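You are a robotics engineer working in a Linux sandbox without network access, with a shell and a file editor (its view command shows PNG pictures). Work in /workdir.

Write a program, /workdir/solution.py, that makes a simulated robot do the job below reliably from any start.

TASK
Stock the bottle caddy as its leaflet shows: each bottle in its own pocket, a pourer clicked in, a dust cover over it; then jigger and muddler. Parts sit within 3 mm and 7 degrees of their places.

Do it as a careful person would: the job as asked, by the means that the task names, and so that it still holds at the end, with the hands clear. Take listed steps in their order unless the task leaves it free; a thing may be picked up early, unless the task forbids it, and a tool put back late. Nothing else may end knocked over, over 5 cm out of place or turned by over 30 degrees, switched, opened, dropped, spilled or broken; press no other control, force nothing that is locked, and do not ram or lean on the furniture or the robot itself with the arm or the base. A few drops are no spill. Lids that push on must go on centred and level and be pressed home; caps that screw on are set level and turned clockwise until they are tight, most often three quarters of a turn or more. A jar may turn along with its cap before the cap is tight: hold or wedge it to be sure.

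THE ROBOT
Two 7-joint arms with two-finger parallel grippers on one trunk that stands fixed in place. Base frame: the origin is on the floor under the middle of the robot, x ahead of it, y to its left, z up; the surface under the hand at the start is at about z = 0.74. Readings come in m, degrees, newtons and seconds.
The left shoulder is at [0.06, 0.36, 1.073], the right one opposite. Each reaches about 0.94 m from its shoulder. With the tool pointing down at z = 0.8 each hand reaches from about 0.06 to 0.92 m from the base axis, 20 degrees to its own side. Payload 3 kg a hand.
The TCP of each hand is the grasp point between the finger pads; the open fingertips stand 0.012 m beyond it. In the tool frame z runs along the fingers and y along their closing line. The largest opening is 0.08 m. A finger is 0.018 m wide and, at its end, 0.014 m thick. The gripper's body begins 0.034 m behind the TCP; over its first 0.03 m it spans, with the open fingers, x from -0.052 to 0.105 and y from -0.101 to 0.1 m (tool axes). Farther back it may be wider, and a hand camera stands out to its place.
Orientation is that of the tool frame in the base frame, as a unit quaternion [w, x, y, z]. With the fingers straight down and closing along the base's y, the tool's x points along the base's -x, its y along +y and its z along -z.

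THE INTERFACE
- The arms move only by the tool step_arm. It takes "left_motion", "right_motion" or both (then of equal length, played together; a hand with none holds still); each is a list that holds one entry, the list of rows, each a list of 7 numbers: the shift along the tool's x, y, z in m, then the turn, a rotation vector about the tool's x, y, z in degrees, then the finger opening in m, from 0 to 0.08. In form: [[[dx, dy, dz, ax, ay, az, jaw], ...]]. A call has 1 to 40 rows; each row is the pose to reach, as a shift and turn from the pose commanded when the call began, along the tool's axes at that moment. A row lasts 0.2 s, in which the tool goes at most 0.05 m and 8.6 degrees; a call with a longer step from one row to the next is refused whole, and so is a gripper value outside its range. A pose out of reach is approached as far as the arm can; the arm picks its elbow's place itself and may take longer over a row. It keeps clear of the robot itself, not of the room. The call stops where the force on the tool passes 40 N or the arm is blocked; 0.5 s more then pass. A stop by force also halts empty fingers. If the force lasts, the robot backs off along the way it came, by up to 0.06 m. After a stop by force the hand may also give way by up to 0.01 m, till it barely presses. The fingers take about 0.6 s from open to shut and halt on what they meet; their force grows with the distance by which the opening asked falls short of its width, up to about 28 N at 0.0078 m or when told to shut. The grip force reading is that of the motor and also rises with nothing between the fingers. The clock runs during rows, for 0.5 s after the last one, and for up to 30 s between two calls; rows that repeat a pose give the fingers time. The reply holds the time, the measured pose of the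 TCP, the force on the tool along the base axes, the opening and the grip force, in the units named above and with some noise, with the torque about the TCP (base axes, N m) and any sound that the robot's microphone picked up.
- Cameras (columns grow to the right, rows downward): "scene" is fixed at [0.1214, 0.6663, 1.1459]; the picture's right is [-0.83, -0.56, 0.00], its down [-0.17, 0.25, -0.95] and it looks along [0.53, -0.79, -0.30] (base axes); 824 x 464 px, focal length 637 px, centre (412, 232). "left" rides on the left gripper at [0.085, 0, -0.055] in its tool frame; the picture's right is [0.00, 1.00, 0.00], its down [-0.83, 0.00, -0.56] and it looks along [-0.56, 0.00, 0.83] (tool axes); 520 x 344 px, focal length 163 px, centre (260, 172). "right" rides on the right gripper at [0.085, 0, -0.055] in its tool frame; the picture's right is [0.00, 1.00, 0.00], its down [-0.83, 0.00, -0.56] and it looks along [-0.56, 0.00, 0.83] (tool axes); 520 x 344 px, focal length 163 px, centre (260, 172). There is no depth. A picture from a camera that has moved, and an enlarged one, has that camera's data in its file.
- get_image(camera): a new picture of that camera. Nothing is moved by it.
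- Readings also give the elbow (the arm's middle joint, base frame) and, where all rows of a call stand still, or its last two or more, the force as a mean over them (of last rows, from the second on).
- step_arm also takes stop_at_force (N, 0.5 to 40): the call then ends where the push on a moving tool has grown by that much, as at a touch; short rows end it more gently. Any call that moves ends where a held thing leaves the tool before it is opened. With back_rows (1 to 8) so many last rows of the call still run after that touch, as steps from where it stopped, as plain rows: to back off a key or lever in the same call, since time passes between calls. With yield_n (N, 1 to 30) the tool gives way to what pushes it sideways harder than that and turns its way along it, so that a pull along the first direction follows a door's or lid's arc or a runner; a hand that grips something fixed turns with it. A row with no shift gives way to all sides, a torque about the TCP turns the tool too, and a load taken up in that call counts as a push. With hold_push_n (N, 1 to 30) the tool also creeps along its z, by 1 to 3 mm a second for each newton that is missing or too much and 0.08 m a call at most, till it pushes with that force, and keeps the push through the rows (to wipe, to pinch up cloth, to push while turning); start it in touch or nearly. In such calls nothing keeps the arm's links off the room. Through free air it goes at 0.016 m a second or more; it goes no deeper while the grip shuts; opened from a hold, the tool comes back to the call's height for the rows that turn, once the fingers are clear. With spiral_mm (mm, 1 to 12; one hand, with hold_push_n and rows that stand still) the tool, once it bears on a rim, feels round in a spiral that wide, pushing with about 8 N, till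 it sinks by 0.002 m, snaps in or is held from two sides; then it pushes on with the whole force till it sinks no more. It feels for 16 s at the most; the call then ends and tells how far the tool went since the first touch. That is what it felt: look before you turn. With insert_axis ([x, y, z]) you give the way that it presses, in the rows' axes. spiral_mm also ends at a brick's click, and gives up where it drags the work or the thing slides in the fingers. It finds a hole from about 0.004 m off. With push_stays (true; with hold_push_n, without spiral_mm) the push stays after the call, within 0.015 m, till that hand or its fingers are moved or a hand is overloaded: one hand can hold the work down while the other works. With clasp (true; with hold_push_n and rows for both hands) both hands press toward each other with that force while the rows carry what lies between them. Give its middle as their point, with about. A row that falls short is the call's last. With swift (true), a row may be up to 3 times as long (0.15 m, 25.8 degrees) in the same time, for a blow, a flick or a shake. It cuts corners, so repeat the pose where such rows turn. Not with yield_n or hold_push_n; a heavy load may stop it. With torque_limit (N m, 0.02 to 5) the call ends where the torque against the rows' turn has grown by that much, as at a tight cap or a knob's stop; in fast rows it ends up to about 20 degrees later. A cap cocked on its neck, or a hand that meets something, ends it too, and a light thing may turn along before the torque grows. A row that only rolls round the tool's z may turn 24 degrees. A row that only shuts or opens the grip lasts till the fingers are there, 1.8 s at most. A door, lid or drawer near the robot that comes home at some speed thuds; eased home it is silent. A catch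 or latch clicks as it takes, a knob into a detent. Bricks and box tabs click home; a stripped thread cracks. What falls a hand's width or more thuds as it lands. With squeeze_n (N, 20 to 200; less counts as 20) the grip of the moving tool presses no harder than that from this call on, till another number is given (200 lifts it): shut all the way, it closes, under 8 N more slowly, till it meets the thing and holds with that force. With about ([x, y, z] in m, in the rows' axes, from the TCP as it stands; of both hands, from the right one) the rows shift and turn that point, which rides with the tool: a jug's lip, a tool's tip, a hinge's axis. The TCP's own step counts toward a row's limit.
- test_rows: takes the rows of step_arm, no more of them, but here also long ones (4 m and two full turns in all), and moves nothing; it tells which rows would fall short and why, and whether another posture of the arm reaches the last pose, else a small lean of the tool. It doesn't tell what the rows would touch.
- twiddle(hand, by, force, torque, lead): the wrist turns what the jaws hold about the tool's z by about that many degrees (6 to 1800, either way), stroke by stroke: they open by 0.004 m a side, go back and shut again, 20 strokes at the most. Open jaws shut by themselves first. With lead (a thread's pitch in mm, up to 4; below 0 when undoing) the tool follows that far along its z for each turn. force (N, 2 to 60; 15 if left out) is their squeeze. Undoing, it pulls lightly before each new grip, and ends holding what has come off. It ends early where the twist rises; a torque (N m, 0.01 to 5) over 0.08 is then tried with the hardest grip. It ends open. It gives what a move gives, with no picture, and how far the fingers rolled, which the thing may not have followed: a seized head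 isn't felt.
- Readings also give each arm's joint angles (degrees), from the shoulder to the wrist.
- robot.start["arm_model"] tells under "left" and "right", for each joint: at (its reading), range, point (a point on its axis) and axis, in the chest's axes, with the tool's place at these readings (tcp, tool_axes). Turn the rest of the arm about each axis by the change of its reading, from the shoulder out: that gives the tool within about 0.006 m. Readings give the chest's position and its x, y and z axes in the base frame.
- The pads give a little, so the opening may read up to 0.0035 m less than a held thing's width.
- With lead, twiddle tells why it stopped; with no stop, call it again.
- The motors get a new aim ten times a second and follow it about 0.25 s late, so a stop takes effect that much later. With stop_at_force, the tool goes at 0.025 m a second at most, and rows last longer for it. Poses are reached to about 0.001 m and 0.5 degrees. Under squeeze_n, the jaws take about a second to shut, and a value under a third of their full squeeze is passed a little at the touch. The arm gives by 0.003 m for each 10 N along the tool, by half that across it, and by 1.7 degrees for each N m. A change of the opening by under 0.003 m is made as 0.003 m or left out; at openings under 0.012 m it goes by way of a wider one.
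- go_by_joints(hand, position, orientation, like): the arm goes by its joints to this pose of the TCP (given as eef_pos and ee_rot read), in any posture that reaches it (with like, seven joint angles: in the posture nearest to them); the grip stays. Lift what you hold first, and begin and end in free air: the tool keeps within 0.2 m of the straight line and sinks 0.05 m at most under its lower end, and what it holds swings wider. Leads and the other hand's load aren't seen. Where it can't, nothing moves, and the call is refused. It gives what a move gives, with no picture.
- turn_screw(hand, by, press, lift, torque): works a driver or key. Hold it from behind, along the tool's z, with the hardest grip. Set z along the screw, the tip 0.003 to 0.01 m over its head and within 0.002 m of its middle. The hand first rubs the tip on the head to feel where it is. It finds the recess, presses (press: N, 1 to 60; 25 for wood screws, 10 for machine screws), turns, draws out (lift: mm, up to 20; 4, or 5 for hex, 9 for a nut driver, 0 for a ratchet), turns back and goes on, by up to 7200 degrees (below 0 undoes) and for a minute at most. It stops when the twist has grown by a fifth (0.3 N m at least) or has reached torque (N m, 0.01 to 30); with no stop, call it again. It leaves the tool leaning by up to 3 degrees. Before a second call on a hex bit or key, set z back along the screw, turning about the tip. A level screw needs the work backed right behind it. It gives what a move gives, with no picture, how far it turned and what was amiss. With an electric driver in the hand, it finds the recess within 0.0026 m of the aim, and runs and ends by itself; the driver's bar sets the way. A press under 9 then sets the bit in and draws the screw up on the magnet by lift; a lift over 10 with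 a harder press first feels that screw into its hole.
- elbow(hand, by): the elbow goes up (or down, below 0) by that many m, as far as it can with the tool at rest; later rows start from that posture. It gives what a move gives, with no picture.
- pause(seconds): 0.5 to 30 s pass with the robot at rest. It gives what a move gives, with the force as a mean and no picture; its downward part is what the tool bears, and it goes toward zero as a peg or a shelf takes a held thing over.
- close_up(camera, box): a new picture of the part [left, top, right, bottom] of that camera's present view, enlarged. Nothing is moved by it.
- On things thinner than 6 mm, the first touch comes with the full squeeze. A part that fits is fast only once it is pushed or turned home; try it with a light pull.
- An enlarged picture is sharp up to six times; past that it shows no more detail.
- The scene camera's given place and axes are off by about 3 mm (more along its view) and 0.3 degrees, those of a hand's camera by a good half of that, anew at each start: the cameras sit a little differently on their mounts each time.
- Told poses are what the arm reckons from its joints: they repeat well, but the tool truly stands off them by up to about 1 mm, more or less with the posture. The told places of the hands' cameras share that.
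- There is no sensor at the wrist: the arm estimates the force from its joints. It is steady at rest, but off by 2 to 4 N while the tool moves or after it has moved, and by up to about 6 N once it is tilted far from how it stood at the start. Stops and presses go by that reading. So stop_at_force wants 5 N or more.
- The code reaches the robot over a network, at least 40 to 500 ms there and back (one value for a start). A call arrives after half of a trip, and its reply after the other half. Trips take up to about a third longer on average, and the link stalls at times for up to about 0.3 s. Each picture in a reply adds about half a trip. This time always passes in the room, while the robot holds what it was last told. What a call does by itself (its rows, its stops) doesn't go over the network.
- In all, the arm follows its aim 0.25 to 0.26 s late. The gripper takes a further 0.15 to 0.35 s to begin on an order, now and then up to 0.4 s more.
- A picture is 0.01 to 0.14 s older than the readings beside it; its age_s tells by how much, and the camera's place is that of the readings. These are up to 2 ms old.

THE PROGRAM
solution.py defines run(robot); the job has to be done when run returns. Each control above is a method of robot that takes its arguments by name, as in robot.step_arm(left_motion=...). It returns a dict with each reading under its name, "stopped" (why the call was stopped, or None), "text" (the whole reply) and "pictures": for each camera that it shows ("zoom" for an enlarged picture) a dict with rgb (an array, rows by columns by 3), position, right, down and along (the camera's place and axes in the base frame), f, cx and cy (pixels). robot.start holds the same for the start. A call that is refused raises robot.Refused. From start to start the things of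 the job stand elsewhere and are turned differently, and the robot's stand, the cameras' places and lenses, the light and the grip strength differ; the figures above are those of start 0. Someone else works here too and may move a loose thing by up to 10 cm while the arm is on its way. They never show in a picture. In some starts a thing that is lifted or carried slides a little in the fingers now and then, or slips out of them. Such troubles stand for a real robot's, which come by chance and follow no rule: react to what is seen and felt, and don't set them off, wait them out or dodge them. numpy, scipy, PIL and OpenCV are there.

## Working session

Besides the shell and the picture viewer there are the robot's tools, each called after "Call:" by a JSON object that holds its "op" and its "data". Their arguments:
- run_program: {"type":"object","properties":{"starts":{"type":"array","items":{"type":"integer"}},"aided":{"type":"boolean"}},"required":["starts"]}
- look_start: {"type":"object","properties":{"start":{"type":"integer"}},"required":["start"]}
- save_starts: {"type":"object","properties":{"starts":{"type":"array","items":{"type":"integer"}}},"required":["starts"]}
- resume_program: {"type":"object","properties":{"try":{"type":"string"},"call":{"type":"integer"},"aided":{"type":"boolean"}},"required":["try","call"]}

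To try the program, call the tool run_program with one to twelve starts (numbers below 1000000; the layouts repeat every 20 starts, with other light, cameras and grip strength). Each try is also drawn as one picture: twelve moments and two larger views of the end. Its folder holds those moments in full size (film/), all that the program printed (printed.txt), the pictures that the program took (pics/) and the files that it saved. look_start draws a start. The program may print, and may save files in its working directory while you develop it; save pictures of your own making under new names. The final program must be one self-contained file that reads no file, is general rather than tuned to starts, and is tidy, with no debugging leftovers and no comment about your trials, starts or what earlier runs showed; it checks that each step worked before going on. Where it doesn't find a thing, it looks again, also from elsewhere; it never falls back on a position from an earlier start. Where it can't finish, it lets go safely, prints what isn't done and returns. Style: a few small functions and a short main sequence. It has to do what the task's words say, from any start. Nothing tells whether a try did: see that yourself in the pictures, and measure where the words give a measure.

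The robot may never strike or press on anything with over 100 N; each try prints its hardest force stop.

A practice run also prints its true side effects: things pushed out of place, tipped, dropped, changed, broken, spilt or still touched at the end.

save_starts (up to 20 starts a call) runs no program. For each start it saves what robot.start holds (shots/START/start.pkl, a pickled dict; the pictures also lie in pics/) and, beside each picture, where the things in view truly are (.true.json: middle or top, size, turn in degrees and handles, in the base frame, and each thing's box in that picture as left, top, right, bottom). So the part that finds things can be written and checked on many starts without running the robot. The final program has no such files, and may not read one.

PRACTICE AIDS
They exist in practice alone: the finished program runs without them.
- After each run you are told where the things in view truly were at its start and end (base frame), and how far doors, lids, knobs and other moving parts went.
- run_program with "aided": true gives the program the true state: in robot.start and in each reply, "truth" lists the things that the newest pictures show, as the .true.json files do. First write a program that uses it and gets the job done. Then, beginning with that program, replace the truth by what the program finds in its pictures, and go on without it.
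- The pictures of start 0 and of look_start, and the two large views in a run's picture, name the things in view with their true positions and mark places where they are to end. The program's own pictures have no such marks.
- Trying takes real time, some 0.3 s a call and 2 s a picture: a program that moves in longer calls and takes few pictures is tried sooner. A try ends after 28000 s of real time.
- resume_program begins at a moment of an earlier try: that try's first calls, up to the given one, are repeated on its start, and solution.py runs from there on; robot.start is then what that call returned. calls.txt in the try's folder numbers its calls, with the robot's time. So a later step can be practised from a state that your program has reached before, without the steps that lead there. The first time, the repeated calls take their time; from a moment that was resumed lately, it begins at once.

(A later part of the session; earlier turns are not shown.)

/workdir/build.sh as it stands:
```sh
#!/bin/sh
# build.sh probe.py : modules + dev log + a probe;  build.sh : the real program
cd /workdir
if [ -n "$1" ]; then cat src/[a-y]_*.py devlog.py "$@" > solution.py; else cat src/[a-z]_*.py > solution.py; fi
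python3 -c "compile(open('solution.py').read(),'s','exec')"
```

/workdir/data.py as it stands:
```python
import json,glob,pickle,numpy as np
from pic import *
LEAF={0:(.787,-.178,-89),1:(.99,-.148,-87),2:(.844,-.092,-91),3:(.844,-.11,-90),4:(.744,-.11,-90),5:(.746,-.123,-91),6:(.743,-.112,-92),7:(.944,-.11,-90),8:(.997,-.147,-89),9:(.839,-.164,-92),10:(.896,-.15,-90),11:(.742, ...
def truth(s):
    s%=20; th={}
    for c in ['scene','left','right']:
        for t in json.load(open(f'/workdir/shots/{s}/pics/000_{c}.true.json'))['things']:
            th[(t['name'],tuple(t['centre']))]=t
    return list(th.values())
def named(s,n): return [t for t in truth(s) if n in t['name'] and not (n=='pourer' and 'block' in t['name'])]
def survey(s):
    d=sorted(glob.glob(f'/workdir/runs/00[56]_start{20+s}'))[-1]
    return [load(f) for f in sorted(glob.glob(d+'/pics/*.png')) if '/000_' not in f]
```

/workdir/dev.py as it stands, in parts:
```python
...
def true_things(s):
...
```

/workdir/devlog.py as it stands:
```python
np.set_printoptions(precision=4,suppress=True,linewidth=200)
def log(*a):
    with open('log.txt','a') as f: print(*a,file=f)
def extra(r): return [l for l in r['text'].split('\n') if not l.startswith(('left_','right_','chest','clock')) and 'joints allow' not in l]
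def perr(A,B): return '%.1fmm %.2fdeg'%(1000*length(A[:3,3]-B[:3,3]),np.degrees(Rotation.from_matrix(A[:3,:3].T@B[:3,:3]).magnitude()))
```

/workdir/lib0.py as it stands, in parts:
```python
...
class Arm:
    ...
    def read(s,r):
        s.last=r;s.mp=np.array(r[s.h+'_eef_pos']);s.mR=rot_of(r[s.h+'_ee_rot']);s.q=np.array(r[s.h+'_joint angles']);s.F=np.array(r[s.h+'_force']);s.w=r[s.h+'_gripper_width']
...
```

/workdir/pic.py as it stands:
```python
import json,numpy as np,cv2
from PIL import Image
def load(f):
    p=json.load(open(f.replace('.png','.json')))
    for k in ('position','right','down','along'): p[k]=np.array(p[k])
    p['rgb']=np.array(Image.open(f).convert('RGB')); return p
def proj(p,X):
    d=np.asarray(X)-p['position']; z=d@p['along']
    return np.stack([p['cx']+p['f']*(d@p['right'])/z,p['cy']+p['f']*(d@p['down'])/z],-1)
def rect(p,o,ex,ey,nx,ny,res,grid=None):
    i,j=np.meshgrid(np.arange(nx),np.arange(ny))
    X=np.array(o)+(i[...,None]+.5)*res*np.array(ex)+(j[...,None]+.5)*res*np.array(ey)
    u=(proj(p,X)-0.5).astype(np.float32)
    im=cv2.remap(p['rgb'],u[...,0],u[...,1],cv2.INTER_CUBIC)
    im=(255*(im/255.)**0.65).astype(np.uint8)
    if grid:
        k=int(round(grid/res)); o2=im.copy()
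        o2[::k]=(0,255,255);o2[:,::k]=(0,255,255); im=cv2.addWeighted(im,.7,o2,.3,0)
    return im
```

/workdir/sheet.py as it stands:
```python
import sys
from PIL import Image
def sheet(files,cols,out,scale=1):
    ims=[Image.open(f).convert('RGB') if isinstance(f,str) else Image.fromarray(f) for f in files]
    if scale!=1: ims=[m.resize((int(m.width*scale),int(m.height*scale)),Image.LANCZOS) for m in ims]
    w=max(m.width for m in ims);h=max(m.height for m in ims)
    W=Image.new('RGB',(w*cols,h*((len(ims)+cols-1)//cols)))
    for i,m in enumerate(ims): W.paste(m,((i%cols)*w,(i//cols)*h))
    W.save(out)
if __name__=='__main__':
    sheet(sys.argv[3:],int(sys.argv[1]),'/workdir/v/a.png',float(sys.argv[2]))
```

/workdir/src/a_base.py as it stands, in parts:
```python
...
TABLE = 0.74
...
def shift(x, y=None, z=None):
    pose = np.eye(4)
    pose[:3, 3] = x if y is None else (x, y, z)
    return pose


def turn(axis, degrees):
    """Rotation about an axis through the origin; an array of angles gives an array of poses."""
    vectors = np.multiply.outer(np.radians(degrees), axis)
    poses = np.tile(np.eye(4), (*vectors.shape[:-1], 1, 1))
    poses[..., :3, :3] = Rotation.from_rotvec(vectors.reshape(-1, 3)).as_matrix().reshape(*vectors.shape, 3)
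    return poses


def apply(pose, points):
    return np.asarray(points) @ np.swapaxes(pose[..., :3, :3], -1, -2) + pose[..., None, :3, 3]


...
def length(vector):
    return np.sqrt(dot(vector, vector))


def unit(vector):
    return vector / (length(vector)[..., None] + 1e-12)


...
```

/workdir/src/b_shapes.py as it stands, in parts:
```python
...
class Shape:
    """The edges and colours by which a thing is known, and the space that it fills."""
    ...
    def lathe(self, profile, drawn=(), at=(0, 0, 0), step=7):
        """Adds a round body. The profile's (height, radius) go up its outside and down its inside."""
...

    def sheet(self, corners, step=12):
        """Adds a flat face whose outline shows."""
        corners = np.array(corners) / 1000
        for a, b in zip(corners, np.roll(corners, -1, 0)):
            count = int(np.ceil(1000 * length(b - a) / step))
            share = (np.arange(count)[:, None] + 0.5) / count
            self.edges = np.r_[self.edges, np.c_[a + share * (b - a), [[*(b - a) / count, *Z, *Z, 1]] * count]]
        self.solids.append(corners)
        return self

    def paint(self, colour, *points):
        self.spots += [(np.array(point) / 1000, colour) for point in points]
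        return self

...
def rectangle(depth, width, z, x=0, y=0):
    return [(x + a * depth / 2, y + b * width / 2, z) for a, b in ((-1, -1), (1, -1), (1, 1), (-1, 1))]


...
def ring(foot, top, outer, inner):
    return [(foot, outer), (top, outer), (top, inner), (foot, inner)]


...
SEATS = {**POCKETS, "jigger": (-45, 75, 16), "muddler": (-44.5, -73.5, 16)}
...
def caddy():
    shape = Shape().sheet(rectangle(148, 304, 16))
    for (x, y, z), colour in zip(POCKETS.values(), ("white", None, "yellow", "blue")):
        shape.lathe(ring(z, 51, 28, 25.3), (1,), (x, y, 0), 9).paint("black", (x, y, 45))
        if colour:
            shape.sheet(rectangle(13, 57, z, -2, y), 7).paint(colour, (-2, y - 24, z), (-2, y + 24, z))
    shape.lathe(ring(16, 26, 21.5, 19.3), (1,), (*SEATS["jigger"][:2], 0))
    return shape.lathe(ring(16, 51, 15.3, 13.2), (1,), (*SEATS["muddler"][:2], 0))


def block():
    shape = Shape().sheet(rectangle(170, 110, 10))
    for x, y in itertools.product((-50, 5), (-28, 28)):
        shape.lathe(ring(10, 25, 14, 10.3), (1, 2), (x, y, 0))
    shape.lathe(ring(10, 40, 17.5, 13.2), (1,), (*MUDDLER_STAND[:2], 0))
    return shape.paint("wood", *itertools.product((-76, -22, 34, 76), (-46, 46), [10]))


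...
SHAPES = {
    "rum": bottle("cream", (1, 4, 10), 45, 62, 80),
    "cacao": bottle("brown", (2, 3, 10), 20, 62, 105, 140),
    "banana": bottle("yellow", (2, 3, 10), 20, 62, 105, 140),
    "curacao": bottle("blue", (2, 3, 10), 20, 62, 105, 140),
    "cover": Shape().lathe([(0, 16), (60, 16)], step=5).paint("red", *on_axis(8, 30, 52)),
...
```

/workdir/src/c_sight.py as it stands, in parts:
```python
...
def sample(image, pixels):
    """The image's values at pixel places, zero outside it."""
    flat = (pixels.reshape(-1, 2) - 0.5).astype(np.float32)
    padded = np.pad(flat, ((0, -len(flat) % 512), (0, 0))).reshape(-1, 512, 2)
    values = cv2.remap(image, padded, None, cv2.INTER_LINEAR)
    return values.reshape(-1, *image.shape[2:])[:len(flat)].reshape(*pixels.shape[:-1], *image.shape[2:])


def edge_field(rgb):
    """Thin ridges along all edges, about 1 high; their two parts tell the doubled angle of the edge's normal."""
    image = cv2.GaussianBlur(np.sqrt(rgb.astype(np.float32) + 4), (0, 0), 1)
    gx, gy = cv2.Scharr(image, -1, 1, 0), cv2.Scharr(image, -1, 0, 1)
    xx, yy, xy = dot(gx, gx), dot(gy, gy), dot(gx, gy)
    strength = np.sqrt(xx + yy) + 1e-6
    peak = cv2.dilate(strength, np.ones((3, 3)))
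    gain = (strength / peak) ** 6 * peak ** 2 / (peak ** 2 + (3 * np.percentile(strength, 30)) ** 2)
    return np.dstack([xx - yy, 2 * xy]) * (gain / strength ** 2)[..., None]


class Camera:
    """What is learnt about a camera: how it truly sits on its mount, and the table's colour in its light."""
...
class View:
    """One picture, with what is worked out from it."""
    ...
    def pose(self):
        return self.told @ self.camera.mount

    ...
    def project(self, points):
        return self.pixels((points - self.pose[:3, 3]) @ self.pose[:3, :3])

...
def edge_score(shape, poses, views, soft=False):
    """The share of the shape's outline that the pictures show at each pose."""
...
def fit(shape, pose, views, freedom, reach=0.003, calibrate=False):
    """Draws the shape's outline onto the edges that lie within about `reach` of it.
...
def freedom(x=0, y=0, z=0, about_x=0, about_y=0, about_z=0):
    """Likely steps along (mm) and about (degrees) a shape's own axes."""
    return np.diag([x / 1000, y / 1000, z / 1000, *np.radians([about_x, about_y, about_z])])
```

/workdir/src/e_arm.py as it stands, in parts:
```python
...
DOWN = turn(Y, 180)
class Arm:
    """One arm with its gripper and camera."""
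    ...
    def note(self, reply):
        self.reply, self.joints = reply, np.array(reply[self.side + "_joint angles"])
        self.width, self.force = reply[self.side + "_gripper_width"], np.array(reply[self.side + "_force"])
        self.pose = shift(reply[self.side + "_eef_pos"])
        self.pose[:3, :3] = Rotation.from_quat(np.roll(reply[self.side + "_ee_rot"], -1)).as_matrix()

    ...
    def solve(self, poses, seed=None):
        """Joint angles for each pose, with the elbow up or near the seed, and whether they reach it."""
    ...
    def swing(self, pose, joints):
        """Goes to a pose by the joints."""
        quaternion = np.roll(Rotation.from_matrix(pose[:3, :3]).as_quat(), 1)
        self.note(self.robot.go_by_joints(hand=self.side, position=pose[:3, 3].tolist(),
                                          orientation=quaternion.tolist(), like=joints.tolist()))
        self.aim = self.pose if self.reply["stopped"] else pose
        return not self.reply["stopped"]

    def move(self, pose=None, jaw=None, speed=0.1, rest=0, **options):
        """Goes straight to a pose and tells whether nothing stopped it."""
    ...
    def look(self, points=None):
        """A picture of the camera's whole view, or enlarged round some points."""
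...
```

View /workdir/v/a.png

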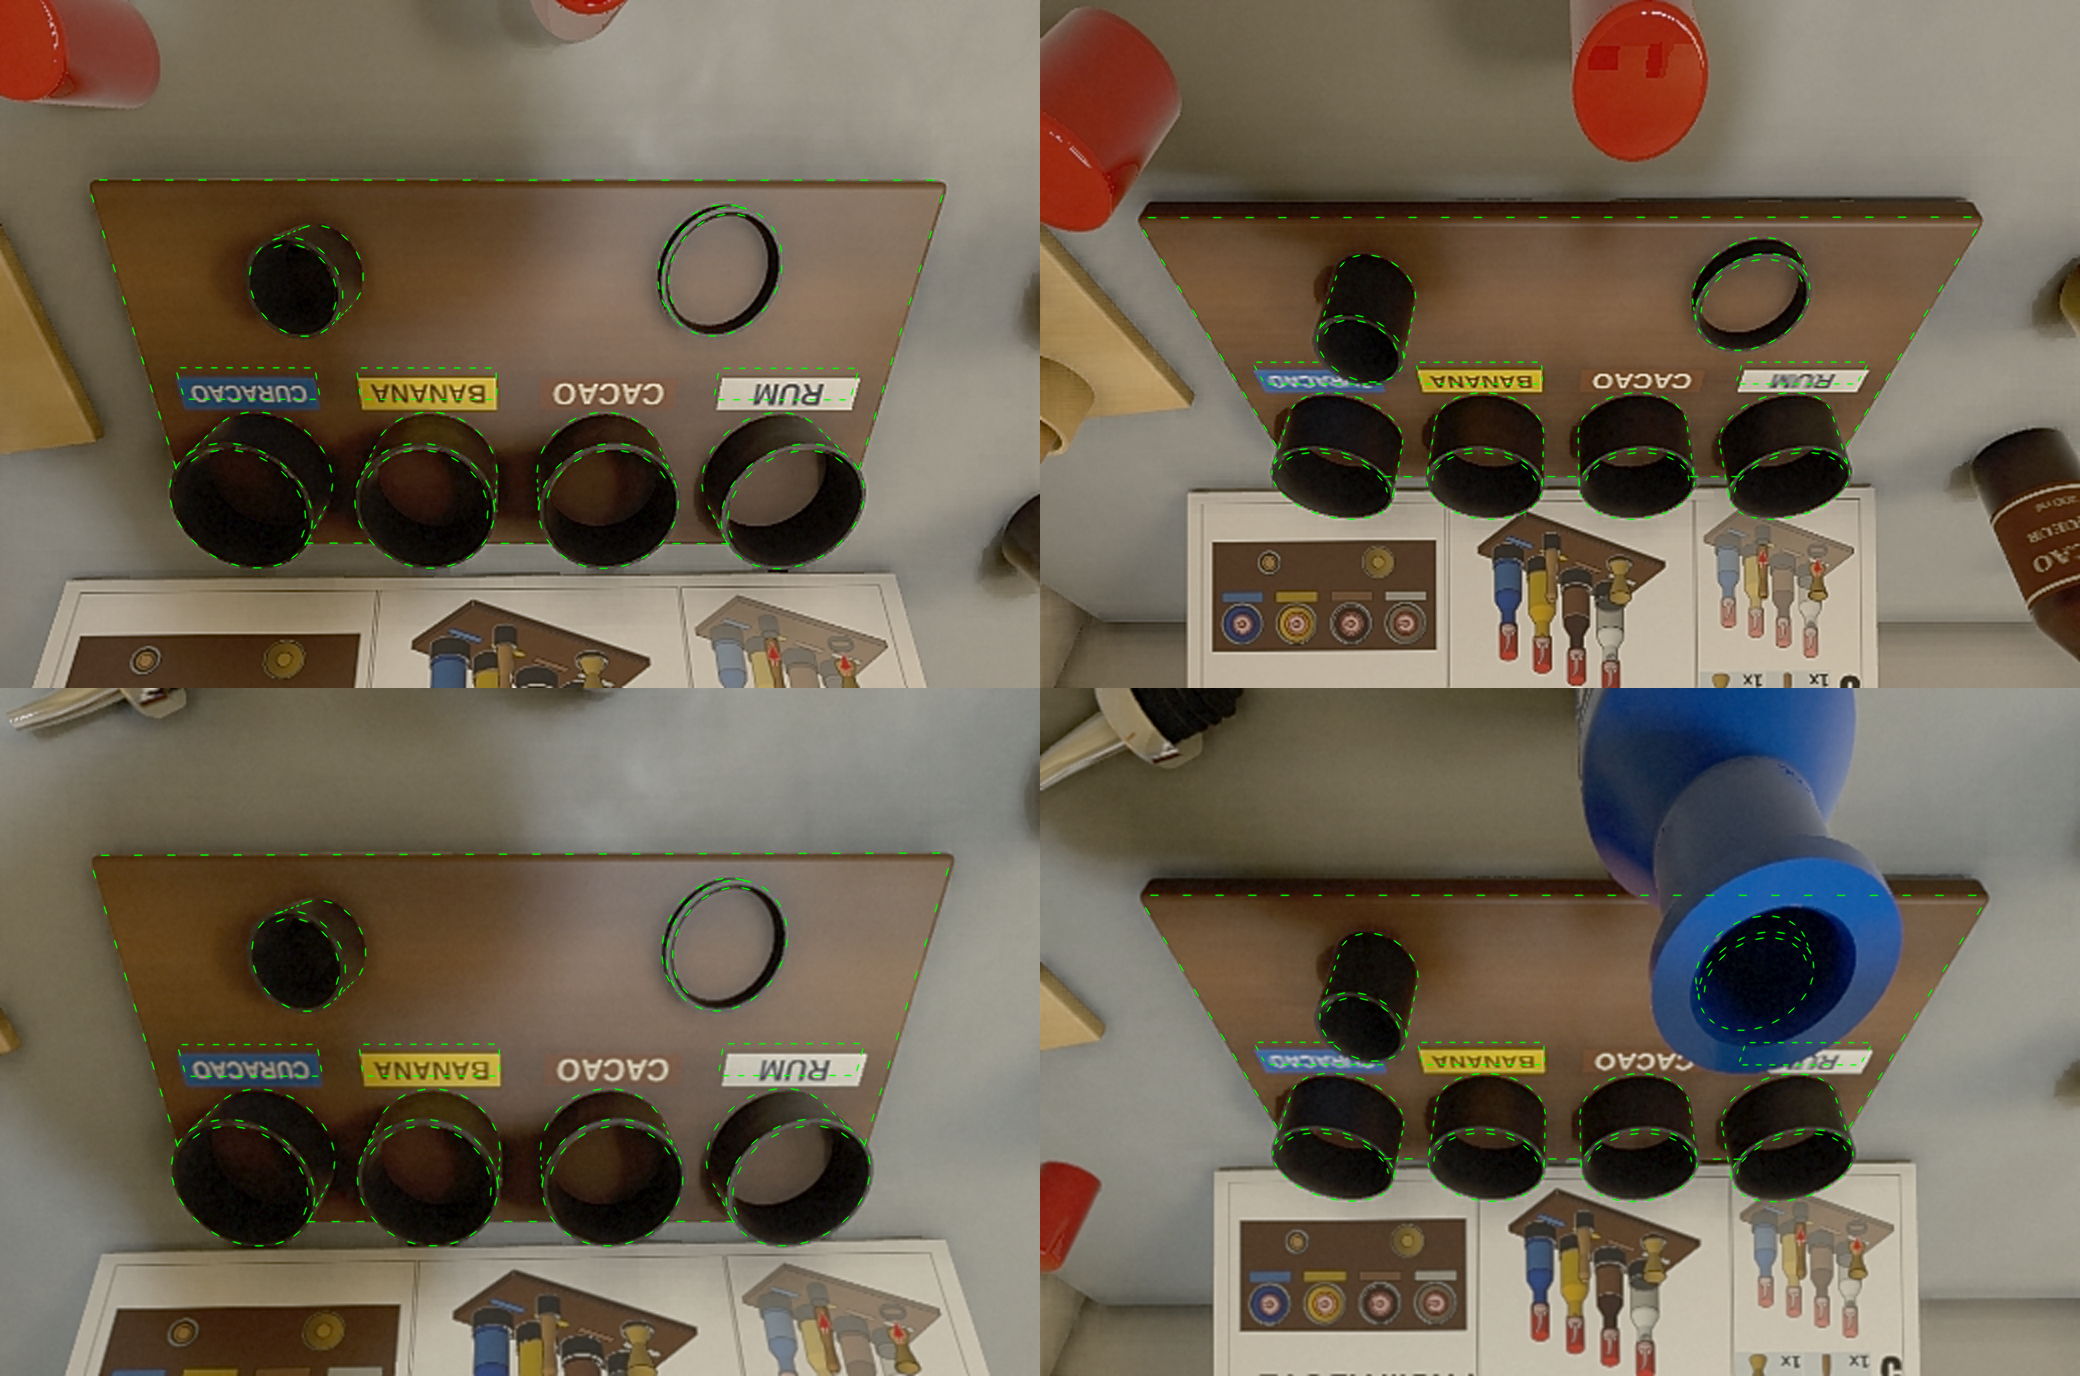

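```bash
cd /workdir; python3 - <<'E'
import re
s=open('src/b_shapes.py').read()
old=s[s.index('    def sheet(self'):s.index('    def paint(self')]
new='''    def slab(self, corners, thickness=0, step=12):
        """Adds a plate, given its upper face's corners counterclockwise."""
        corners = np.array(corners) / 1000
        for a, b in zip(corners, np.roll(corners, -1, 0)):
            count = int(np.ceil(1000 * length(b - a) / step))
            points = a + (np.arange(count)[:, None] + 0.5) / count * (b - a)
            for depth, face in ((0, Z), (thickness / 1000, -Z)):
                rest = [*(b - a) / count, *face, *np.cross(unit(b - a), Z), 0]
                self.edges = np.r_[self.edges, np.c_[points - depth * Z, [rest] * count]]
        self.solids.append(corners)
        return self

'''
s=s.replace(old,new).replace('.sheet(rectangle(148, 304, 16))','.slab(rectangle(148, 304, 16), 16)').replace('.sheet(rectangle(13, 57, z, -2, y), 7)','.slab(rectangle(13, 57, z, 2, y), step=7)').replace('.sheet(rectangle(170, 110, 10))','.slab(rectangle(170, 110, 10), 10)').replace('(-2, y','(2, y')
open('src/b_shapes.py','w').write(s)
E
cat > t3.py <<'E'
exec(open('dev.py').read())
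sets=[]
for s in (40,43,45):
    fs=sorted(glob.glob(f'runs/011_start{s}/pics/*zoom.png'))
    nR=int(np.argmax(np.diff([int(f.split('/')[-1][:3]) for f in fs])))+1
    C0=[P for k,P in true_things(s) if k=='caddy'][0]
    for ff in(fs[:nR],fs[nR:]):
        cam=Camera(); sets.append([C0,C0,[View(load(f),cam) for f in ff]])
p=dict(pd=147,pw=303,pz=15,pb=1,lx=2,ld=13.5,lw=58,px=38,pitch=74,ro=28,ri=25.3,top=51,jx=-45,jy=75,jo=21.5,ji=19.3,jt=26,mx=-44.5,my=-73.5,mo=15.3,mi=13.2,mt=51)
def build(p):
    sh=Shape().slab(rectangle(p['pd'],p['pw'],p['pz']),p['pz']-p['pb'])
    for k in range(4):
        y=(1.5-k)*p['pitch']
        sh.lathe(ring(16,p['top'],p['ro'],p['ri']),(1,2),(p['px'],y,0),9)
        if k!=1: sh.slab(rectangle(p['ld'],p['lw'],16,p['lx'],y),step=7)
    sh.lathe(ring(16,p['jt'],p['jo'],p['ji']),(1,2),(p['jx'],p['jy'],0))
    return sh.lathe(ring(16,p['mt'],p['mo'],p['mi']),(1,2),(p['mx'],p['my'],0))
def total(p):
    sh=build(p); return np.mean([edge_score(sh,C[None],[v])[0] for cs,(C0,_,V) in zip(poses,sets) for C,v in zip(cs,V)])
for it in range(4):
    sh=build(p); poses=[]
    for st in sets:
        st[2][0].camera.mount=np.eye(4)
        st[1]=fit(sh,st[0],st[2],freedom(5,5,0,0,0,3),.003,True)
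        poses.append([fit(sh,st[1],[v],freedom(1,1,1,.1,.1,.2),.001) for v in st[2]])
    for k in p:
        ds=np.arange(-4,5)*(.5 if it<1 else .2)
        sc=[total({**p,k:p[k]+d}) for d in ds]
        p[k]=round(float(p[k]+ds[np.argmax(sc)]),2)
    print(it,total(p),p)
for (C0,C,V),cs in zip(sets,poses):
    cam=V[0].camera
    print('dC',(C-C0)[:2,3]*1000,'mount',(cam.mount[:3,3]*1000).round(1),Rotation.from_matrix(cam.mount[:3,:3]).as_rotvec(degrees=True).round(2),[tuple(((c-C)[:3,3]*1000).round(1).tolist()) for c in cs])
E
time python3 t3.py
```

```text
0 0.40964287979505265 {'pd': 146.5, 'pw': 304.0, 'pz': 15.0, 'pb': 3.0, 'lx': 2.0, 'ld': 14.0, 'lw': 57.5, 'px': 37.5, 'pitch': 74.0, 'ro': 27.0, 'ri': 27.3, 'top': 50.0, 'jx': -45.5, 'jy': 75.0, 'jo': 19.5, 'ji': 19.8, 'jt': 24.0, 'mx': -45.0, 'my': -73.5, 'mo': 15.3, 'mi': 14.7, 'mt': 51.0}
1 0.45496438804468314 {'pd': 146.3, 'pw': 303.8, 'pz': 15.0, 'pb': 3.2, 'lx': 1.8, 'ld': 13.8, 'lw': 56.9, 'px': 37.5, 'pitch': 74.2, 'ro': 27.2, 'ri': 27.3, 'top': 49.2, 'jx': -46.3, 'jy': 75.4, 'jo': 19.7, 'ji': 19.8, 'jt': 23.2, 'mx': -45.2, 'my': -73.7, 'mo': 14.5, 'mi': 14.7, 'mt': 50.4}
2 0.4635836744111469 {'pd': 146.3, 'pw': 303.6, 'pz': 15.0, 'pb': 3.4, 'lx': 1.8, 'ld': 13.8, 'lw': 56.9, 'px': 37.5, 'pitch': 74.2, 'ro': 27.2, 'ri': 27.3, 'top': 48.4, 'jx': -46.1, 'jy': 75.4, 'jo': 19.7, 'ji': 19.8, 'jt': 22.4, 'mx': -46.0, 'my': -73.3, 'mo': 14.5, 'mi': 14.7, 'mt': 49.6}
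3 0.4650695189255066 {'pd': 146.3, 'pw': 303.4, 'pz': 15.0, 'pb': 3.4, 'lx': 1.8, 'ld': 13.8, 'lw': 56.9, 'px': 37.5, 'pitch': 74.2, 'ro': 27.2, 'ri': 27.3, 'top': 47.6, 'jx': -46.1, 'jy': 75.4, 'jo': 19.7, 'ji': 19.8, 'jt': 21.6, 'mx': -45.8, 'my': -73.1, 'mo': 14.5, 'mi': 14.7, 'mt': 48.8}
dC [0.837 0.903] mount [ 1.2 -2.1 -0.8] [ 0.11 -0.04  0.02] [(-0.0, -0.0, -0.0), (-0.0, 0.1, 0.3), (0.0, -0.2, 0.3), (-0.3, -0.0, -0.7), (0.1, 0.0, 0.1)]
dC [ 0.1182 -0.0753] mount [ 0.4  1.1 -1.5] [ 0.03 -0.13 -0.  ] [(0.1, 0.0, 0.0), (0.3, 0.0, 0.1), (-0.4, 0.0, -0.3), (-0.2, 0.0, -0.2), (-0.2, -0.2, -0.1)]
dC [0.558  1.9425] mount [0.9 0.7 0.5] [ 0.11 -0.06  0.05] [(-0.0, -0.0, 0.1), (0.1, 0.1, -0.1), (0.0, 0.1, 0.7), (-0.0, -0.0, -0.2), (0.2, -0.2, -0.2)]
dC [-0.5518  1.4713] mount [-0.5  0.1  1.9] [ 0.02 -0.12 -0.14] [(-0.1, 0.0, 0.3), (0.1, 0.0, 0.1), (-0.1, 0.0, -0.0), (0.0, -0.1, -0.1), (0.2, -0.1, -0.2)]
dC [-3.2512  1.0145] mount [ 1.2  2.2 -1. ] [-0.01  0.04  0.05] [(-0.0, 0.0, 0.1), (0.0, -0.2, 0.6), (-0.1, 0.1, -0.1), (0.4, -0.1, -0.4)]
dC [-0.8533  0.3777] mount [ 0.  -0.5 -0.7] [-0.03 -0.08 -0.01] [(-0.1, -0.1, 0.2), (0.2, -0.1, 0.3), (-0.2, 0.1, -0.1), (0.0, 0.2, -0.3), (0.4, -0.1, -0.2)]
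real	0m16.068s
user	0m16.139s
sys	0m0.112s
```

```bash
cd /workdir; sed -i 's/,(1,2),(p/,(),(p/g' t3.py; sed -i "s/    for k in p:/    for k in [k for k in p if k not in('top','mt')]:/" t3.py; time python3 t3.py
```

```text
0 0.4109363525110118 {'pd': 146.5, 'pw': 304.0, 'pz': 15.5, 'pb': 3.0, 'lx': 2.0, 'ld': 14.0, 'lw': 57.5, 'px': 38.0, 'pitch': 74.0, 'ro': 27.5, 'ri': 27.3, 'top': 51, 'jx': -45.5, 'jy': 75.0, 'jo': 21.0, 'ji': 21.3, 'jt': 24.0, 'mx': -45.0, 'my': -74.0, 'mo': 15.3, 'mi': 13.7, 'mt': 51}
1 0.44394996198916187 {'pd': 146.5, 'pw': 304.2, 'pz': 15.7, 'pb': 3.2, 'lx': 2.0, 'ld': 14.0, 'lw': 57.3, 'px': 38.2, 'pitch': 74.2, 'ro': 27.3, 'ri': 26.5, 'top': 51, 'jx': -45.3, 'jy': 74.4, 'jo': 21.0, 'ji': 21.1, 'jt': 23.2, 'mx': -45.2, 'my': -74.0, 'mo': 15.3, 'mi': 13.5, 'mt': 51}
2 0.45959259914410244 {'pd': 146.5, 'pw': 304.4, 'pz': 15.7, 'pb': 3.4, 'lx': 2.0, 'ld': 14.0, 'lw': 57.1, 'px': 38.2, 'pitch': 74.2, 'ro': 26.9, 'ri': 26.5, 'top': 51, 'jx': -45.3, 'jy': 74.2, 'jo': 21.0, 'ji': 21.1, 'jt': 22.4, 'mx': -45.2, 'my': -74.4, 'mo': 15.3, 'mi': 13.5, 'mt': 51}
3 0.460204777773645 {'pd': 146.5, 'pw': 304.4, 'pz': 15.7, 'pb': 3.4, 'lx': 2.0, 'ld': 14.0, 'lw': 56.9, 'px': 38.2, 'pitch': 74.2, 'ro': 26.7, 'ri': 26.5, 'top': 51, 'jx': -45.3, 'jy': 74.2, 'jo': 21.0, 'ji': 21.1, 'jt': 21.6, 'mx': -45.2, 'my': -74.6, 'mo': 15.3, 'mi': 13.5, 'mt': 51}
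dC [0.9111 0.7877] mount [ 1.3 -1.4 -2.1] [ 0.1  -0.07 -0.01] [(0.0, 0.1, 0.1), (-0.1, 0.0, 0.4), (-0.0, -0.2, 0.1), (-0.2, 0.0, -0.7), (0.2, 0.1, -0.1)]
dC [ 0.0839 -0.1084] mount [ 0.3  1.5 -3. ] [-0.04 -0.11  0.  ] [(0.2, 0.0, 0.2), (0.2, -0.0, 0.1), (-0.5, -0.2, -0.6), (-0.3, 0.1, -0.3), (-0.1, -0.0, -0.4)]
dC [0.6126 1.8301] mount [ 1.2  1.6 -0.9] [ 0.12 -0.11  0.01] [(-0.0, -0.0, 0.3), (-0.1, 0.1, -0.2), (-0.1, -0.0, 0.4), (-0.1, -0.1, -0.3), (0.2, -0.1, -0.3)]
dC [-0.5511  1.4057] mount [-0.5  0.8  0.5] [ 0.   -0.12 -0.13] [(0.1, 0.1, 0.4), (0.1, 0.0, 0.1), (-0.1, -0.2, -0.1), (-0.2, -0.1, -0.2), (0.1, 0.0, -0.5)]
dC [-3.0734  0.8027] mount [ 1.2  2.9 -2.4] [-0.05 -0.    0.06] [(-0.1, -0.0, 0.3), (0.0, -0.3, 0.5), (-0.2, 0.2, -0.2), (0.4, -0.1, -0.5)]
dC [-0.853   0.3213] mount [-0.   0.  -2.1] [-0.08 -0.08  0.01] [(-0.1, -0.1, 0.3), (0.1, -0.2, 0.2), (-0.3, -0.2, -0.3), (-0.2, 0.3, -0.3), (0.4, 0.0, -0.3)]
real	0m19.942s
user	0m20.026s
sys	0m0.091s
```

```bash
cd /workdir; cat > t4.py <<'E'
exec(open('dev.py').read())
for s in (40,43,45):
  for k in (0,-2):
    f=sorted(glob.glob(f'runs/011_start{s}/pics/*zoom.png'))[k]
    v=View(load(f),Camera())
    C=[P for k,P in true_things(s) if k=='caddy'][0]
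    for r in(.004,.002): C=fit(SHAPES['caddy'],C,[v],freedom(5,5,2,0,0,3),r)
    # profile across the white label's left and right ends
    t=np.arange(-4,4.01,.5)/1000
    P=np.array([[(x,.111+.0285+d,.016) for d in t] for x in np.linspace(-.002,.006,20)])
    u=v.project(apply(C,P.reshape(-1,3)))[0].reshape(20,-1,2)
    print(s,'px/step %.2f'%length(u[0,1]-u[0,0]),sample(v.rgb.astype(np.float32),u).mean((0,2)).round(0))
E
python3 t4.py
```

```text
40 px/step 0.60 [176. 176. 176. 176. 176. 176. 177. 177. 177. 177. 182. 188. 163. 100.  60.  59.  64.]
40 px/step 0.89 [165. 166. 166. 166. 166. 166. 166. 166. 167. 169. 165. 142. 100.  64.  52.  51.  53.]
43 px/step 0.61 [177. 177. 177. 177. 178. 178. 178. 178. 178. 179. 182. 186. 187. 163. 114.  77.  65.]
43 px/step 0.92 [197. 196. 196. 196. 196. 197. 197. 200. 206. 185. 113.  63.  60.  63.  63.  63.  63.]
45 px/step 0.61 [221. 221. 221. 222. 222. 221. 221. 221. 221. 223. 227. 230. 209. 154. 106.  83.  80.]
45 px/step 0.91 [189. 189. 190. 190. 190. 191. 191. 192. 195. 196. 172. 112.  66.  59.  61.  62.  62.]
```

```bash
cd /workdir; sed -i 's/np.sqrt(rgb.astype(np.float32) + 4)/rgb.astype(np.float32)/' src/c_sight.py; sed -i "s/lw=58/lw=60,ly=0/; s/p\['lx'\],y)/p['lx'],y+p['ly'])/; s/ld=13.5/ld=14/; s/for it in range(4)/for it in range(3)/" t3.py; time python3 t3.py; python3 - <<'E'
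exec(open('/workdir/dev.py').read())
from pic import rect
ims=[]
for s in (40,43):
    f=sorted(glob.glob(f'runs/011_start{s}/pics/*zoom.png'))[0]
    p=load(f); v=View(p,Camera())
    C=[P for k,P in true_things(s) if k=='caddy'][0]
    for r in(.004,.002): C=fit(SHAPES['caddy'],C,[v],freedom(5,5,2,0,0,3),r)
    ims.append(rect(p,apply(C,[(.02,.16,.016)])[0],-C[:3,1],-C[:3,0],1600,200,.0002,.01))
sheet(ims,1,'v/a.png')
E
```

```text
0 0.4014692172572129 {'pd': 147.0, 'pw': 305.0, 'pz': 15.5, 'pb': 3.0, 'lx': 2.0, 'ld': 14.0, 'lw': 58.0, 'ly': 0.0, 'px': 38.0, 'pitch': 74.0, 'ro': 27.5, 'ri': 27.3, 'top': 51, 'jx': -45.5, 'jy': 75.0, 'jo': 21.0, 'ji': 21.3, 'jt': 24.0, 'mx': -45.0, 'my': -73.5, 'mo': 15.3, 'mi': 13.2, 'mt': 51}
1 0.4354218006541633 {'pd': 147.0, 'pw': 304.8, 'pz': 15.7, 'pb': 3.4, 'lx': 1.8, 'ld': 13.8, 'lw': 57.8, 'ly': 0.2, 'px': 38.2, 'pitch': 74.2, 'ro': 27.3, 'ri': 26.7, 'top': 51, 'jx': -45.3, 'jy': 74.6, 'jo': 21.0, 'ji': 21.1, 'jt': 23.2, 'mx': -45.2, 'my': -73.7, 'mo': 15.3, 'mi': 13.4, 'mt': 51}
2 0.44403680475017526 {'pd': 147.2, 'pw': 304.6, 'pz': 15.9, 'pb': 3.8, 'lx': 1.8, 'ld': 13.8, 'lw': 57.0, 'ly': 0.2, 'px': 38.2, 'pitch': 74.4, 'ro': 27.3, 'ri': 26.7, 'top': 51, 'jx': -45.3, 'jy': 74.2, 'jo': 21.0, 'ji': 21.1, 'jt': 22.4, 'mx': -45.0, 'my': -74.1, 'mo': 15.5, 'mi': 13.6, 'mt': 51}
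dC [1.0198 0.5908] mount [ 1.6 -1.4 -2.4] [ 0.09 -0.1  -0.07] [(0.0, 0.1, 0.0), (-0.1, 0.1, 0.3), (0.0, -0.4, 0.1), (-0.4, 0.1, -0.9), (-0.1, 0.0, 0.0)]
dC [ 0.1285 -0.308 ] mount [ 0.5  1.5 -3.2] [-0.05 -0.14 -0.04] [(0.3, 0.0, 0.1), (0.3, -0.0, 0.1), (-0.4, -0.3, -0.8), (-0.5, 0.2, -0.1), (-0.3, -0.1, -0.2)]
dC [0.7135 1.6727] mount [ 1.3  1.7 -1.1] [ 0.14 -0.13 -0.05] [(0.0, 0.0, 0.3), (-0.0, 0.2, -0.2), (-0.0, -0.0, 0.3), (-0.2, -0.1, -0.6), (-0.0, -0.1, -0.2)]
dC [-0.4634  1.2202] mount [-0.3  0.7  0.4] [-0.01 -0.15 -0.2 ] [(0.1, 0.1, 0.4), (0.2, -0.0, 0.1), (-0.2, -0.1, -0.4), (-0.3, 0.0, -0.1), (-0.0, -0.1, -0.5)]
dC [-3.0055  0.5323] mount [ 1.5  3.2 -2.4] [ 0.02 -0.04 -0.  ] [(-0.0, 0.1, 0.2), (0.1, -0.5, 0.5), (-0.3, 0.3, -0.5), (0.2, -0.0, -0.4)]
dC [-0.782   0.1578] mount [ 0.2  0.1 -2.2] [-0.07 -0.1  -0.05] [(-0.0, -0.1, 0.2), (0.2, -0.3, 0.3), (-0.3, -0.0, -0.5), (-0.2, 0.4, -0.3), (0.2, -0.0, -0.2)]
real	0m16.098s
user	0m16.229s
sys	0m0.056s
```

View /workdir/v/a.png

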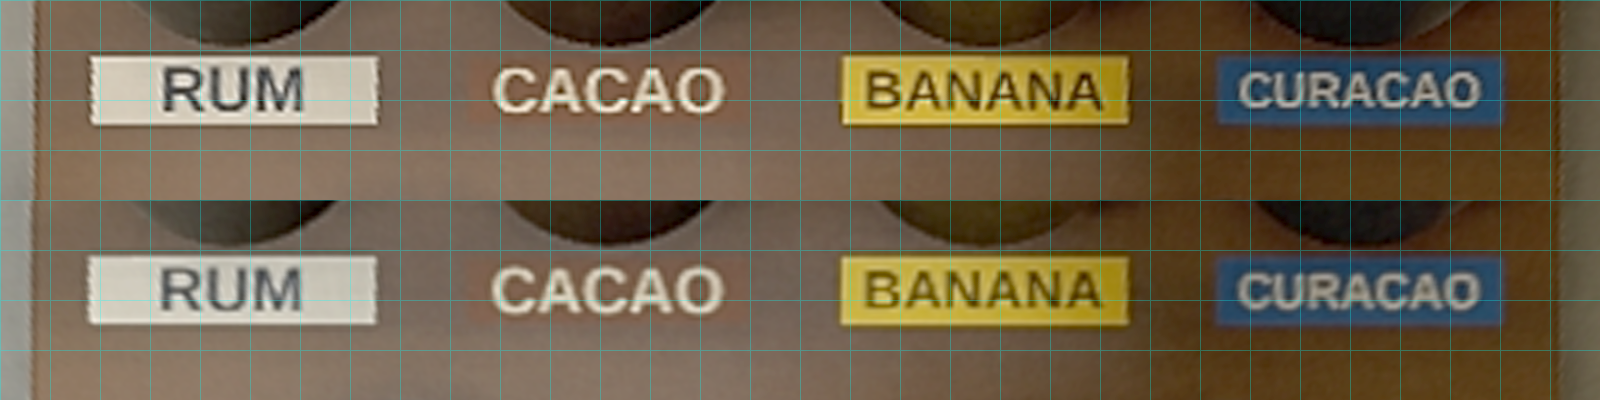

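```bash
cd /workdir; sed -i "s/lw=60,ly=0/lw=57.4,ly=0/; s/pitch=74,ro=28/pitch=75,ro=27.4/; s/my=-73.5/my=-75/; s/pw=303,pz=15/pw=304,pz=15.5/; s/not in('top','mt')/not in('top','mt','ly','pitch','jt')/; s/jt=26/jt=24/" t3.py; time python3 t3.py
```

```text
0 0.42585442599160567 {'pd': 147.0, 'pw': 306.0, 'pz': 15.5, 'pb': 3.0, 'lx': 2.0, 'ld': 14.0, 'lw': 57.4, 'ly': 0, 'px': 38.0, 'pitch': 75, 'ro': 27.4, 'ri': 26.8, 'top': 51, 'jx': -45.5, 'jy': 75.0, 'jo': 21.5, 'ji': 21.3, 'jt': 24, 'mx': -45.5, 'my': -74.5, 'mo': 15.3, 'mi': 13.2, 'mt': 51}
1 0.4412434432975066 {'pd': 147.4, 'pw': 306.2, 'pz': 15.7, 'pb': 3.2, 'lx': 1.8, 'ld': 13.8, 'lw': 57.2, 'ly': 0, 'px': 38.2, 'pitch': 75, 'ro': 27.4, 'ri': 26.8, 'top': 51, 'jx': -45.3, 'jy': 74.8, 'jo': 21.1, 'ji': 21.3, 'jt': 24, 'mx': -45.5, 'my': -74.5, 'mo': 15.5, 'mi': 13.4, 'mt': 51}
2 0.4486422876385166 {'pd': 147.8, 'pw': 306.2, 'pz': 15.7, 'pb': 3.4, 'lx': 1.8, 'ld': 14.0, 'lw': 57.4, 'ly': 0, 'px': 38.2, 'pitch': 75, 'ro': 27.4, 'ri': 26.8, 'top': 51, 'jx': -45.5, 'jy': 74.4, 'jo': 21.1, 'ji': 21.3, 'jt': 24, 'mx': -45.5, 'my': -74.7, 'mo': 15.5, 'mi': 13.6, 'mt': 51}
dC [0.95   0.7464] mount [ 1.5 -1.2 -3.9] [ 0.05 -0.09 -0.04] [(0.0, 0.1, 0.0), (-0.0, 0.1, 0.5), (0.0, -0.2, 0.2), (-0.4, 0.1, -0.9), (0.0, -0.0, -0.0)]
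dC [ 0.0961 -0.1881] mount [ 0.4  1.7 -4.7] [-0.08 -0.12 -0.04] [(0.2, 0.1, 0.1), (0.3, 0.1, 0.3), (-0.5, -0.1, -0.8), (-0.5, 0.0, -0.1), (-0.2, -0.1, -0.3)]
dC [0.6748 1.8443] mount [ 1.3  1.7 -2.6] [ 0.07 -0.11 -0.03] [(-0.0, 0.0, 0.2), (0.0, 0.1, -0.1), (-0.0, 0.1, 0.5), (-0.1, -0.0, -0.6), (0.1, -0.2, -0.3)]
dC [-0.5156  1.3307] mount [-0.3  1.  -1.3] [-0.05 -0.14 -0.2 ] [(0.0, 0.1, 0.4), (0.2, 0.0, 0.2), (-0.2, -0.1, -0.4), (-0.3, -0.1, -0.1), (0.1, -0.0, -0.4)]
dC [-3.0962  0.8065] mount [ 1.6  3.3 -4.1] [-0.05 -0.05  0.02] [(-0.0, 0.0, 0.2), (0.1, -0.3, 0.5), (-0.3, 0.2, -0.4), (0.3, -0.0, -0.5)]
dC [-0.8084  0.2976] mount [ 0.1  0.3 -3.7] [-0.11 -0.08 -0.02] [(-0.0, -0.1, 0.2), (0.2, -0.2, 0.5), (-0.4, 0.1, -0.5), (-0.2, 0.2, -0.3), (0.3, -0.1, -0.3)]
real	0m15.520s
user	0m15.620s
sys	0m0.056s
```

```bash
cd /workdir; python3 - <<'E'
exec(open('/workdir/dev.py').read())
import pickle
for k in range(0,20,2):
    class R: start=pickle.load(open(f'/workdir/shots/{k}/start.pkl','rb'))
    print(k,[ ((Arm(R,s).lens.told[:3,3]*1000).round(1),round(Arm(R,s).lens.f,1)) for s in('left','right')],R.start['left_eef_pos'],R.start['right_eef_pos'],R.start['chest position'])
E
```

```text
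0 [(array([ 85.1,  -0.2, -54.8]), 163.3), (array([ 85.9,  -0.9, -55. ]), 163.3)] [0.4087, 0.038, 1.0673] [0.5171, -0.4509, 0.9903] [0.0001, 0.0001, 1.0732]
2 [(array([ 84.9,   0.3, -55. ]), 163.3), (array([ 83.7,  -0.4, -55.1]), 163.3)] [0.4779, 0.0834, 1.0313] [0.5838, -0.3635, 1.0372] [0.0001, 0.0, 1.073]
4 [(array([ 85.1,  -0.1, -55. ]), 163.3), (array([ 86.1,   1.2, -54.9]), 163.3)] [0.506, 0.1832, 1.0823] [0.5536, -0.3417, 1.001] [-0.0001, -0.0, 1.0729]
6 [(array([ 85. ,   0.2, -54.9]), 163.3), (array([ 84.2,   0.8, -55.2]), 163.3)] [0.5971, 0.2198, 1.0247] [0.4731, -0.2134, 1.066] [0.0001, 0.0, 1.073]
8 [(array([ 84.9,   0.2, -54.8]), 163.3), (array([ 85.8,  -1.2, -54.7]), 163.3)] [0.4836, 0.0399, 1.0423] [0.4504, -0.3414, 0.9843] [-0.0, 0.0001, 1.073]
10 [(array([ 85. ,  -0.2, -54.7]), 163.3), (array([ 86. ,  -0.2, -54.6]), 163.3)] [0.6317, 0.1644, 1.0635] [0.4163, -0.3171, 0.9965] [-0.0001, -0.0002, 1.073]
12 [(array([ 85.2,  -0.1, -54.9]), 163.3), (array([ 86.2,   0.9, -55. ]), 163.3)] [0.5576, 0.1444, 1.0913] [0.4595, -0.276, 1.0577] [0.0001, -0.0, 1.0732]
14 [(array([ 85.3,  -0.1, -54.9]), 163.3), (array([ 84.7,   1.2, -54.3]), 163.3)] [0.4073, -0.0524, 1.0656] [0.352, -0.5377, 1.0307] [0.0001, -0.0001, 1.073]
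16 [(array([ 85.1,   0. , -54.9]), 163.3), (array([ 84.1,  -1.2, -55.1]), 163.3)] [0.5802, 0.1143, 0.9838] [0.47, -0.3176, 1.087] [-0.0, -0.0, 1.073]
18 [(array([ 85. ,  -0.2, -55. ]), 163.3), (array([ 85.2,  -1.5, -54.9]), 163.3)] [0.5078, 0.1655, 1.0538] [0.4307, -0.2934, 1.0411] [-0.0002, -0.0001, 1.073]
```

```bash
cd /workdir; cat >> devlog.py <<'E'
import pickle,time
SHOTS=[]; TAG=['']
_look=Arm.look
def _logged_look(self,*a,**k):
    v=_look(self,*a,**k)
    ok,png=cv2.imencode('.png',v.rgb)
    with open('views.pkl','ab') as f: pickle.dump(dict(side=self.side,tag=TAG[0],eef=self.pose,told=v.told,f=v.f,centre=v.centre,png=png,width=self.width,mount=self.camera.mount,clock=self.reply['clock']),f)
    return v
Arm.look=_logged_look
E
cat >> dev.py <<'E'
import pickle
def load_views(d,cams=None,own=False):
    cams=cams or {'left':Camera(),'right':Camera()}; out=[]
    with open(d+'/views.pkl','rb') as f:
        while True:
            try: r=pickle.load(f)
            except EOFError: break
            T=r['told']
            cam=cams[r['side']]
            if own: cam=Camera(); cam.mount=r['mount']; cam.grey=r.get('grey')
            v=View(dict(rgb=cv2.imdecode(r['png'],1),f=r['f'],cx=r['centre'][0],cy=r['centre'][1],right=T[:3,0],down=T[:3,1],along=T[:3,2],position=T[:3,3]),cam)
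            v.r=r; v.tag=r['tag']; v.side=r['side']; out.append(v)
    return out
E
cat > probe.py <<'E'
def run(robot):
    A={s:Arm(robot,s) for s in('left','right')}
    def go(a,P):
        q,ok=a.solve(P[None])
        if not ok[0]: log('noik',P[:3,3]); return False
        try: a.swing(P,q[0])
        except robot.Refused as e: log('refused',e); return False
        a.note(robot.pause(seconds=.5))
        return True
    def shot(a,pts,tag):
        TAG[0]=tag; v=a.look(pts); M=np.linalg.inv(a.pose)@v.told
        log(a.side,tag,'tool',((M[:3,3]-(.085,0,-.055))*1000).round(1),'world',(a.pose[:3,:3]@(M[:3,3]-(.085,0,-.055))*1000).round(1))
    L,R=A['left'],A['right']
    go(L,shift(.35,.45,1.15)@DOWN)
    go(R,shift(.45,-.25,1.2)@DOWN)
    T=robot.get_image(camera='right')['truth']
    T=T['things'] if isinstance(T,dict) else T
    c=[t for t in T if t['name']=='bottle caddy'][0]
    C=shift(c['centre'][0],c['centre'][1],TABLE)@turn(Z,c['yaw']+90)
    box=apply(C,np.array(rectangle(180,330,30))/1000)
    shot(R,box,'caddy')
    go(L,shift(.6,.3,1.15)@turn(Z,60)@DOWN); R.note(robot.pause(seconds=.5)); shot(R,box,'caddy')
    go(L,shift(.35,.45,1.15)@DOWN)
    for a,park in((R,(.3,-.38,1.15)),(L,(.35,.45,1.15))):
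        for yaw,h in((0,.34),(0,.2),(-75,.2),(75,.2),(150,.2),(0,.2),(0,.11)):
            if go(a,C@shift(0,0,.016)@turn(Z,yaw)@DOWN@shift(0,0,-h)):
                shot(a,box,'caddy')
        for k,(x,y,z) in SEATS.items():
            if k in('jigger','muddler','banana','rum'): shot(a,apply(C,np.array(rectangle(80,80,30,x,y))/1000),'caddy')
        a.move(shift(0,0,.15)@a.aim)
        for t in T:
            if (t['centre'][1]<-.05)==(a is R) and t['name'].split()[-1] in('bottle','jigger','muddler','pourer','cover') and t['centre'][1]>-.42 and t['centre'][0]<.8:
                if go(a,shift(t['centre'][0],t['centre'][1],.96)@DOWN):
                    r=max(t['size'])/2+.015
                    shot(a,np.array(t['centre'])+np.array([[0,0,r],[0,0,-r],[0,r*.6,0],[0,-r*.6,0],[r*.6,0,0],[-r*.6,0,0]]),t['name']+' %s'%t['centre'])
        go(a,shift(park)@DOWN)
E
./build.sh probe.py
```

```text
(no output)
```

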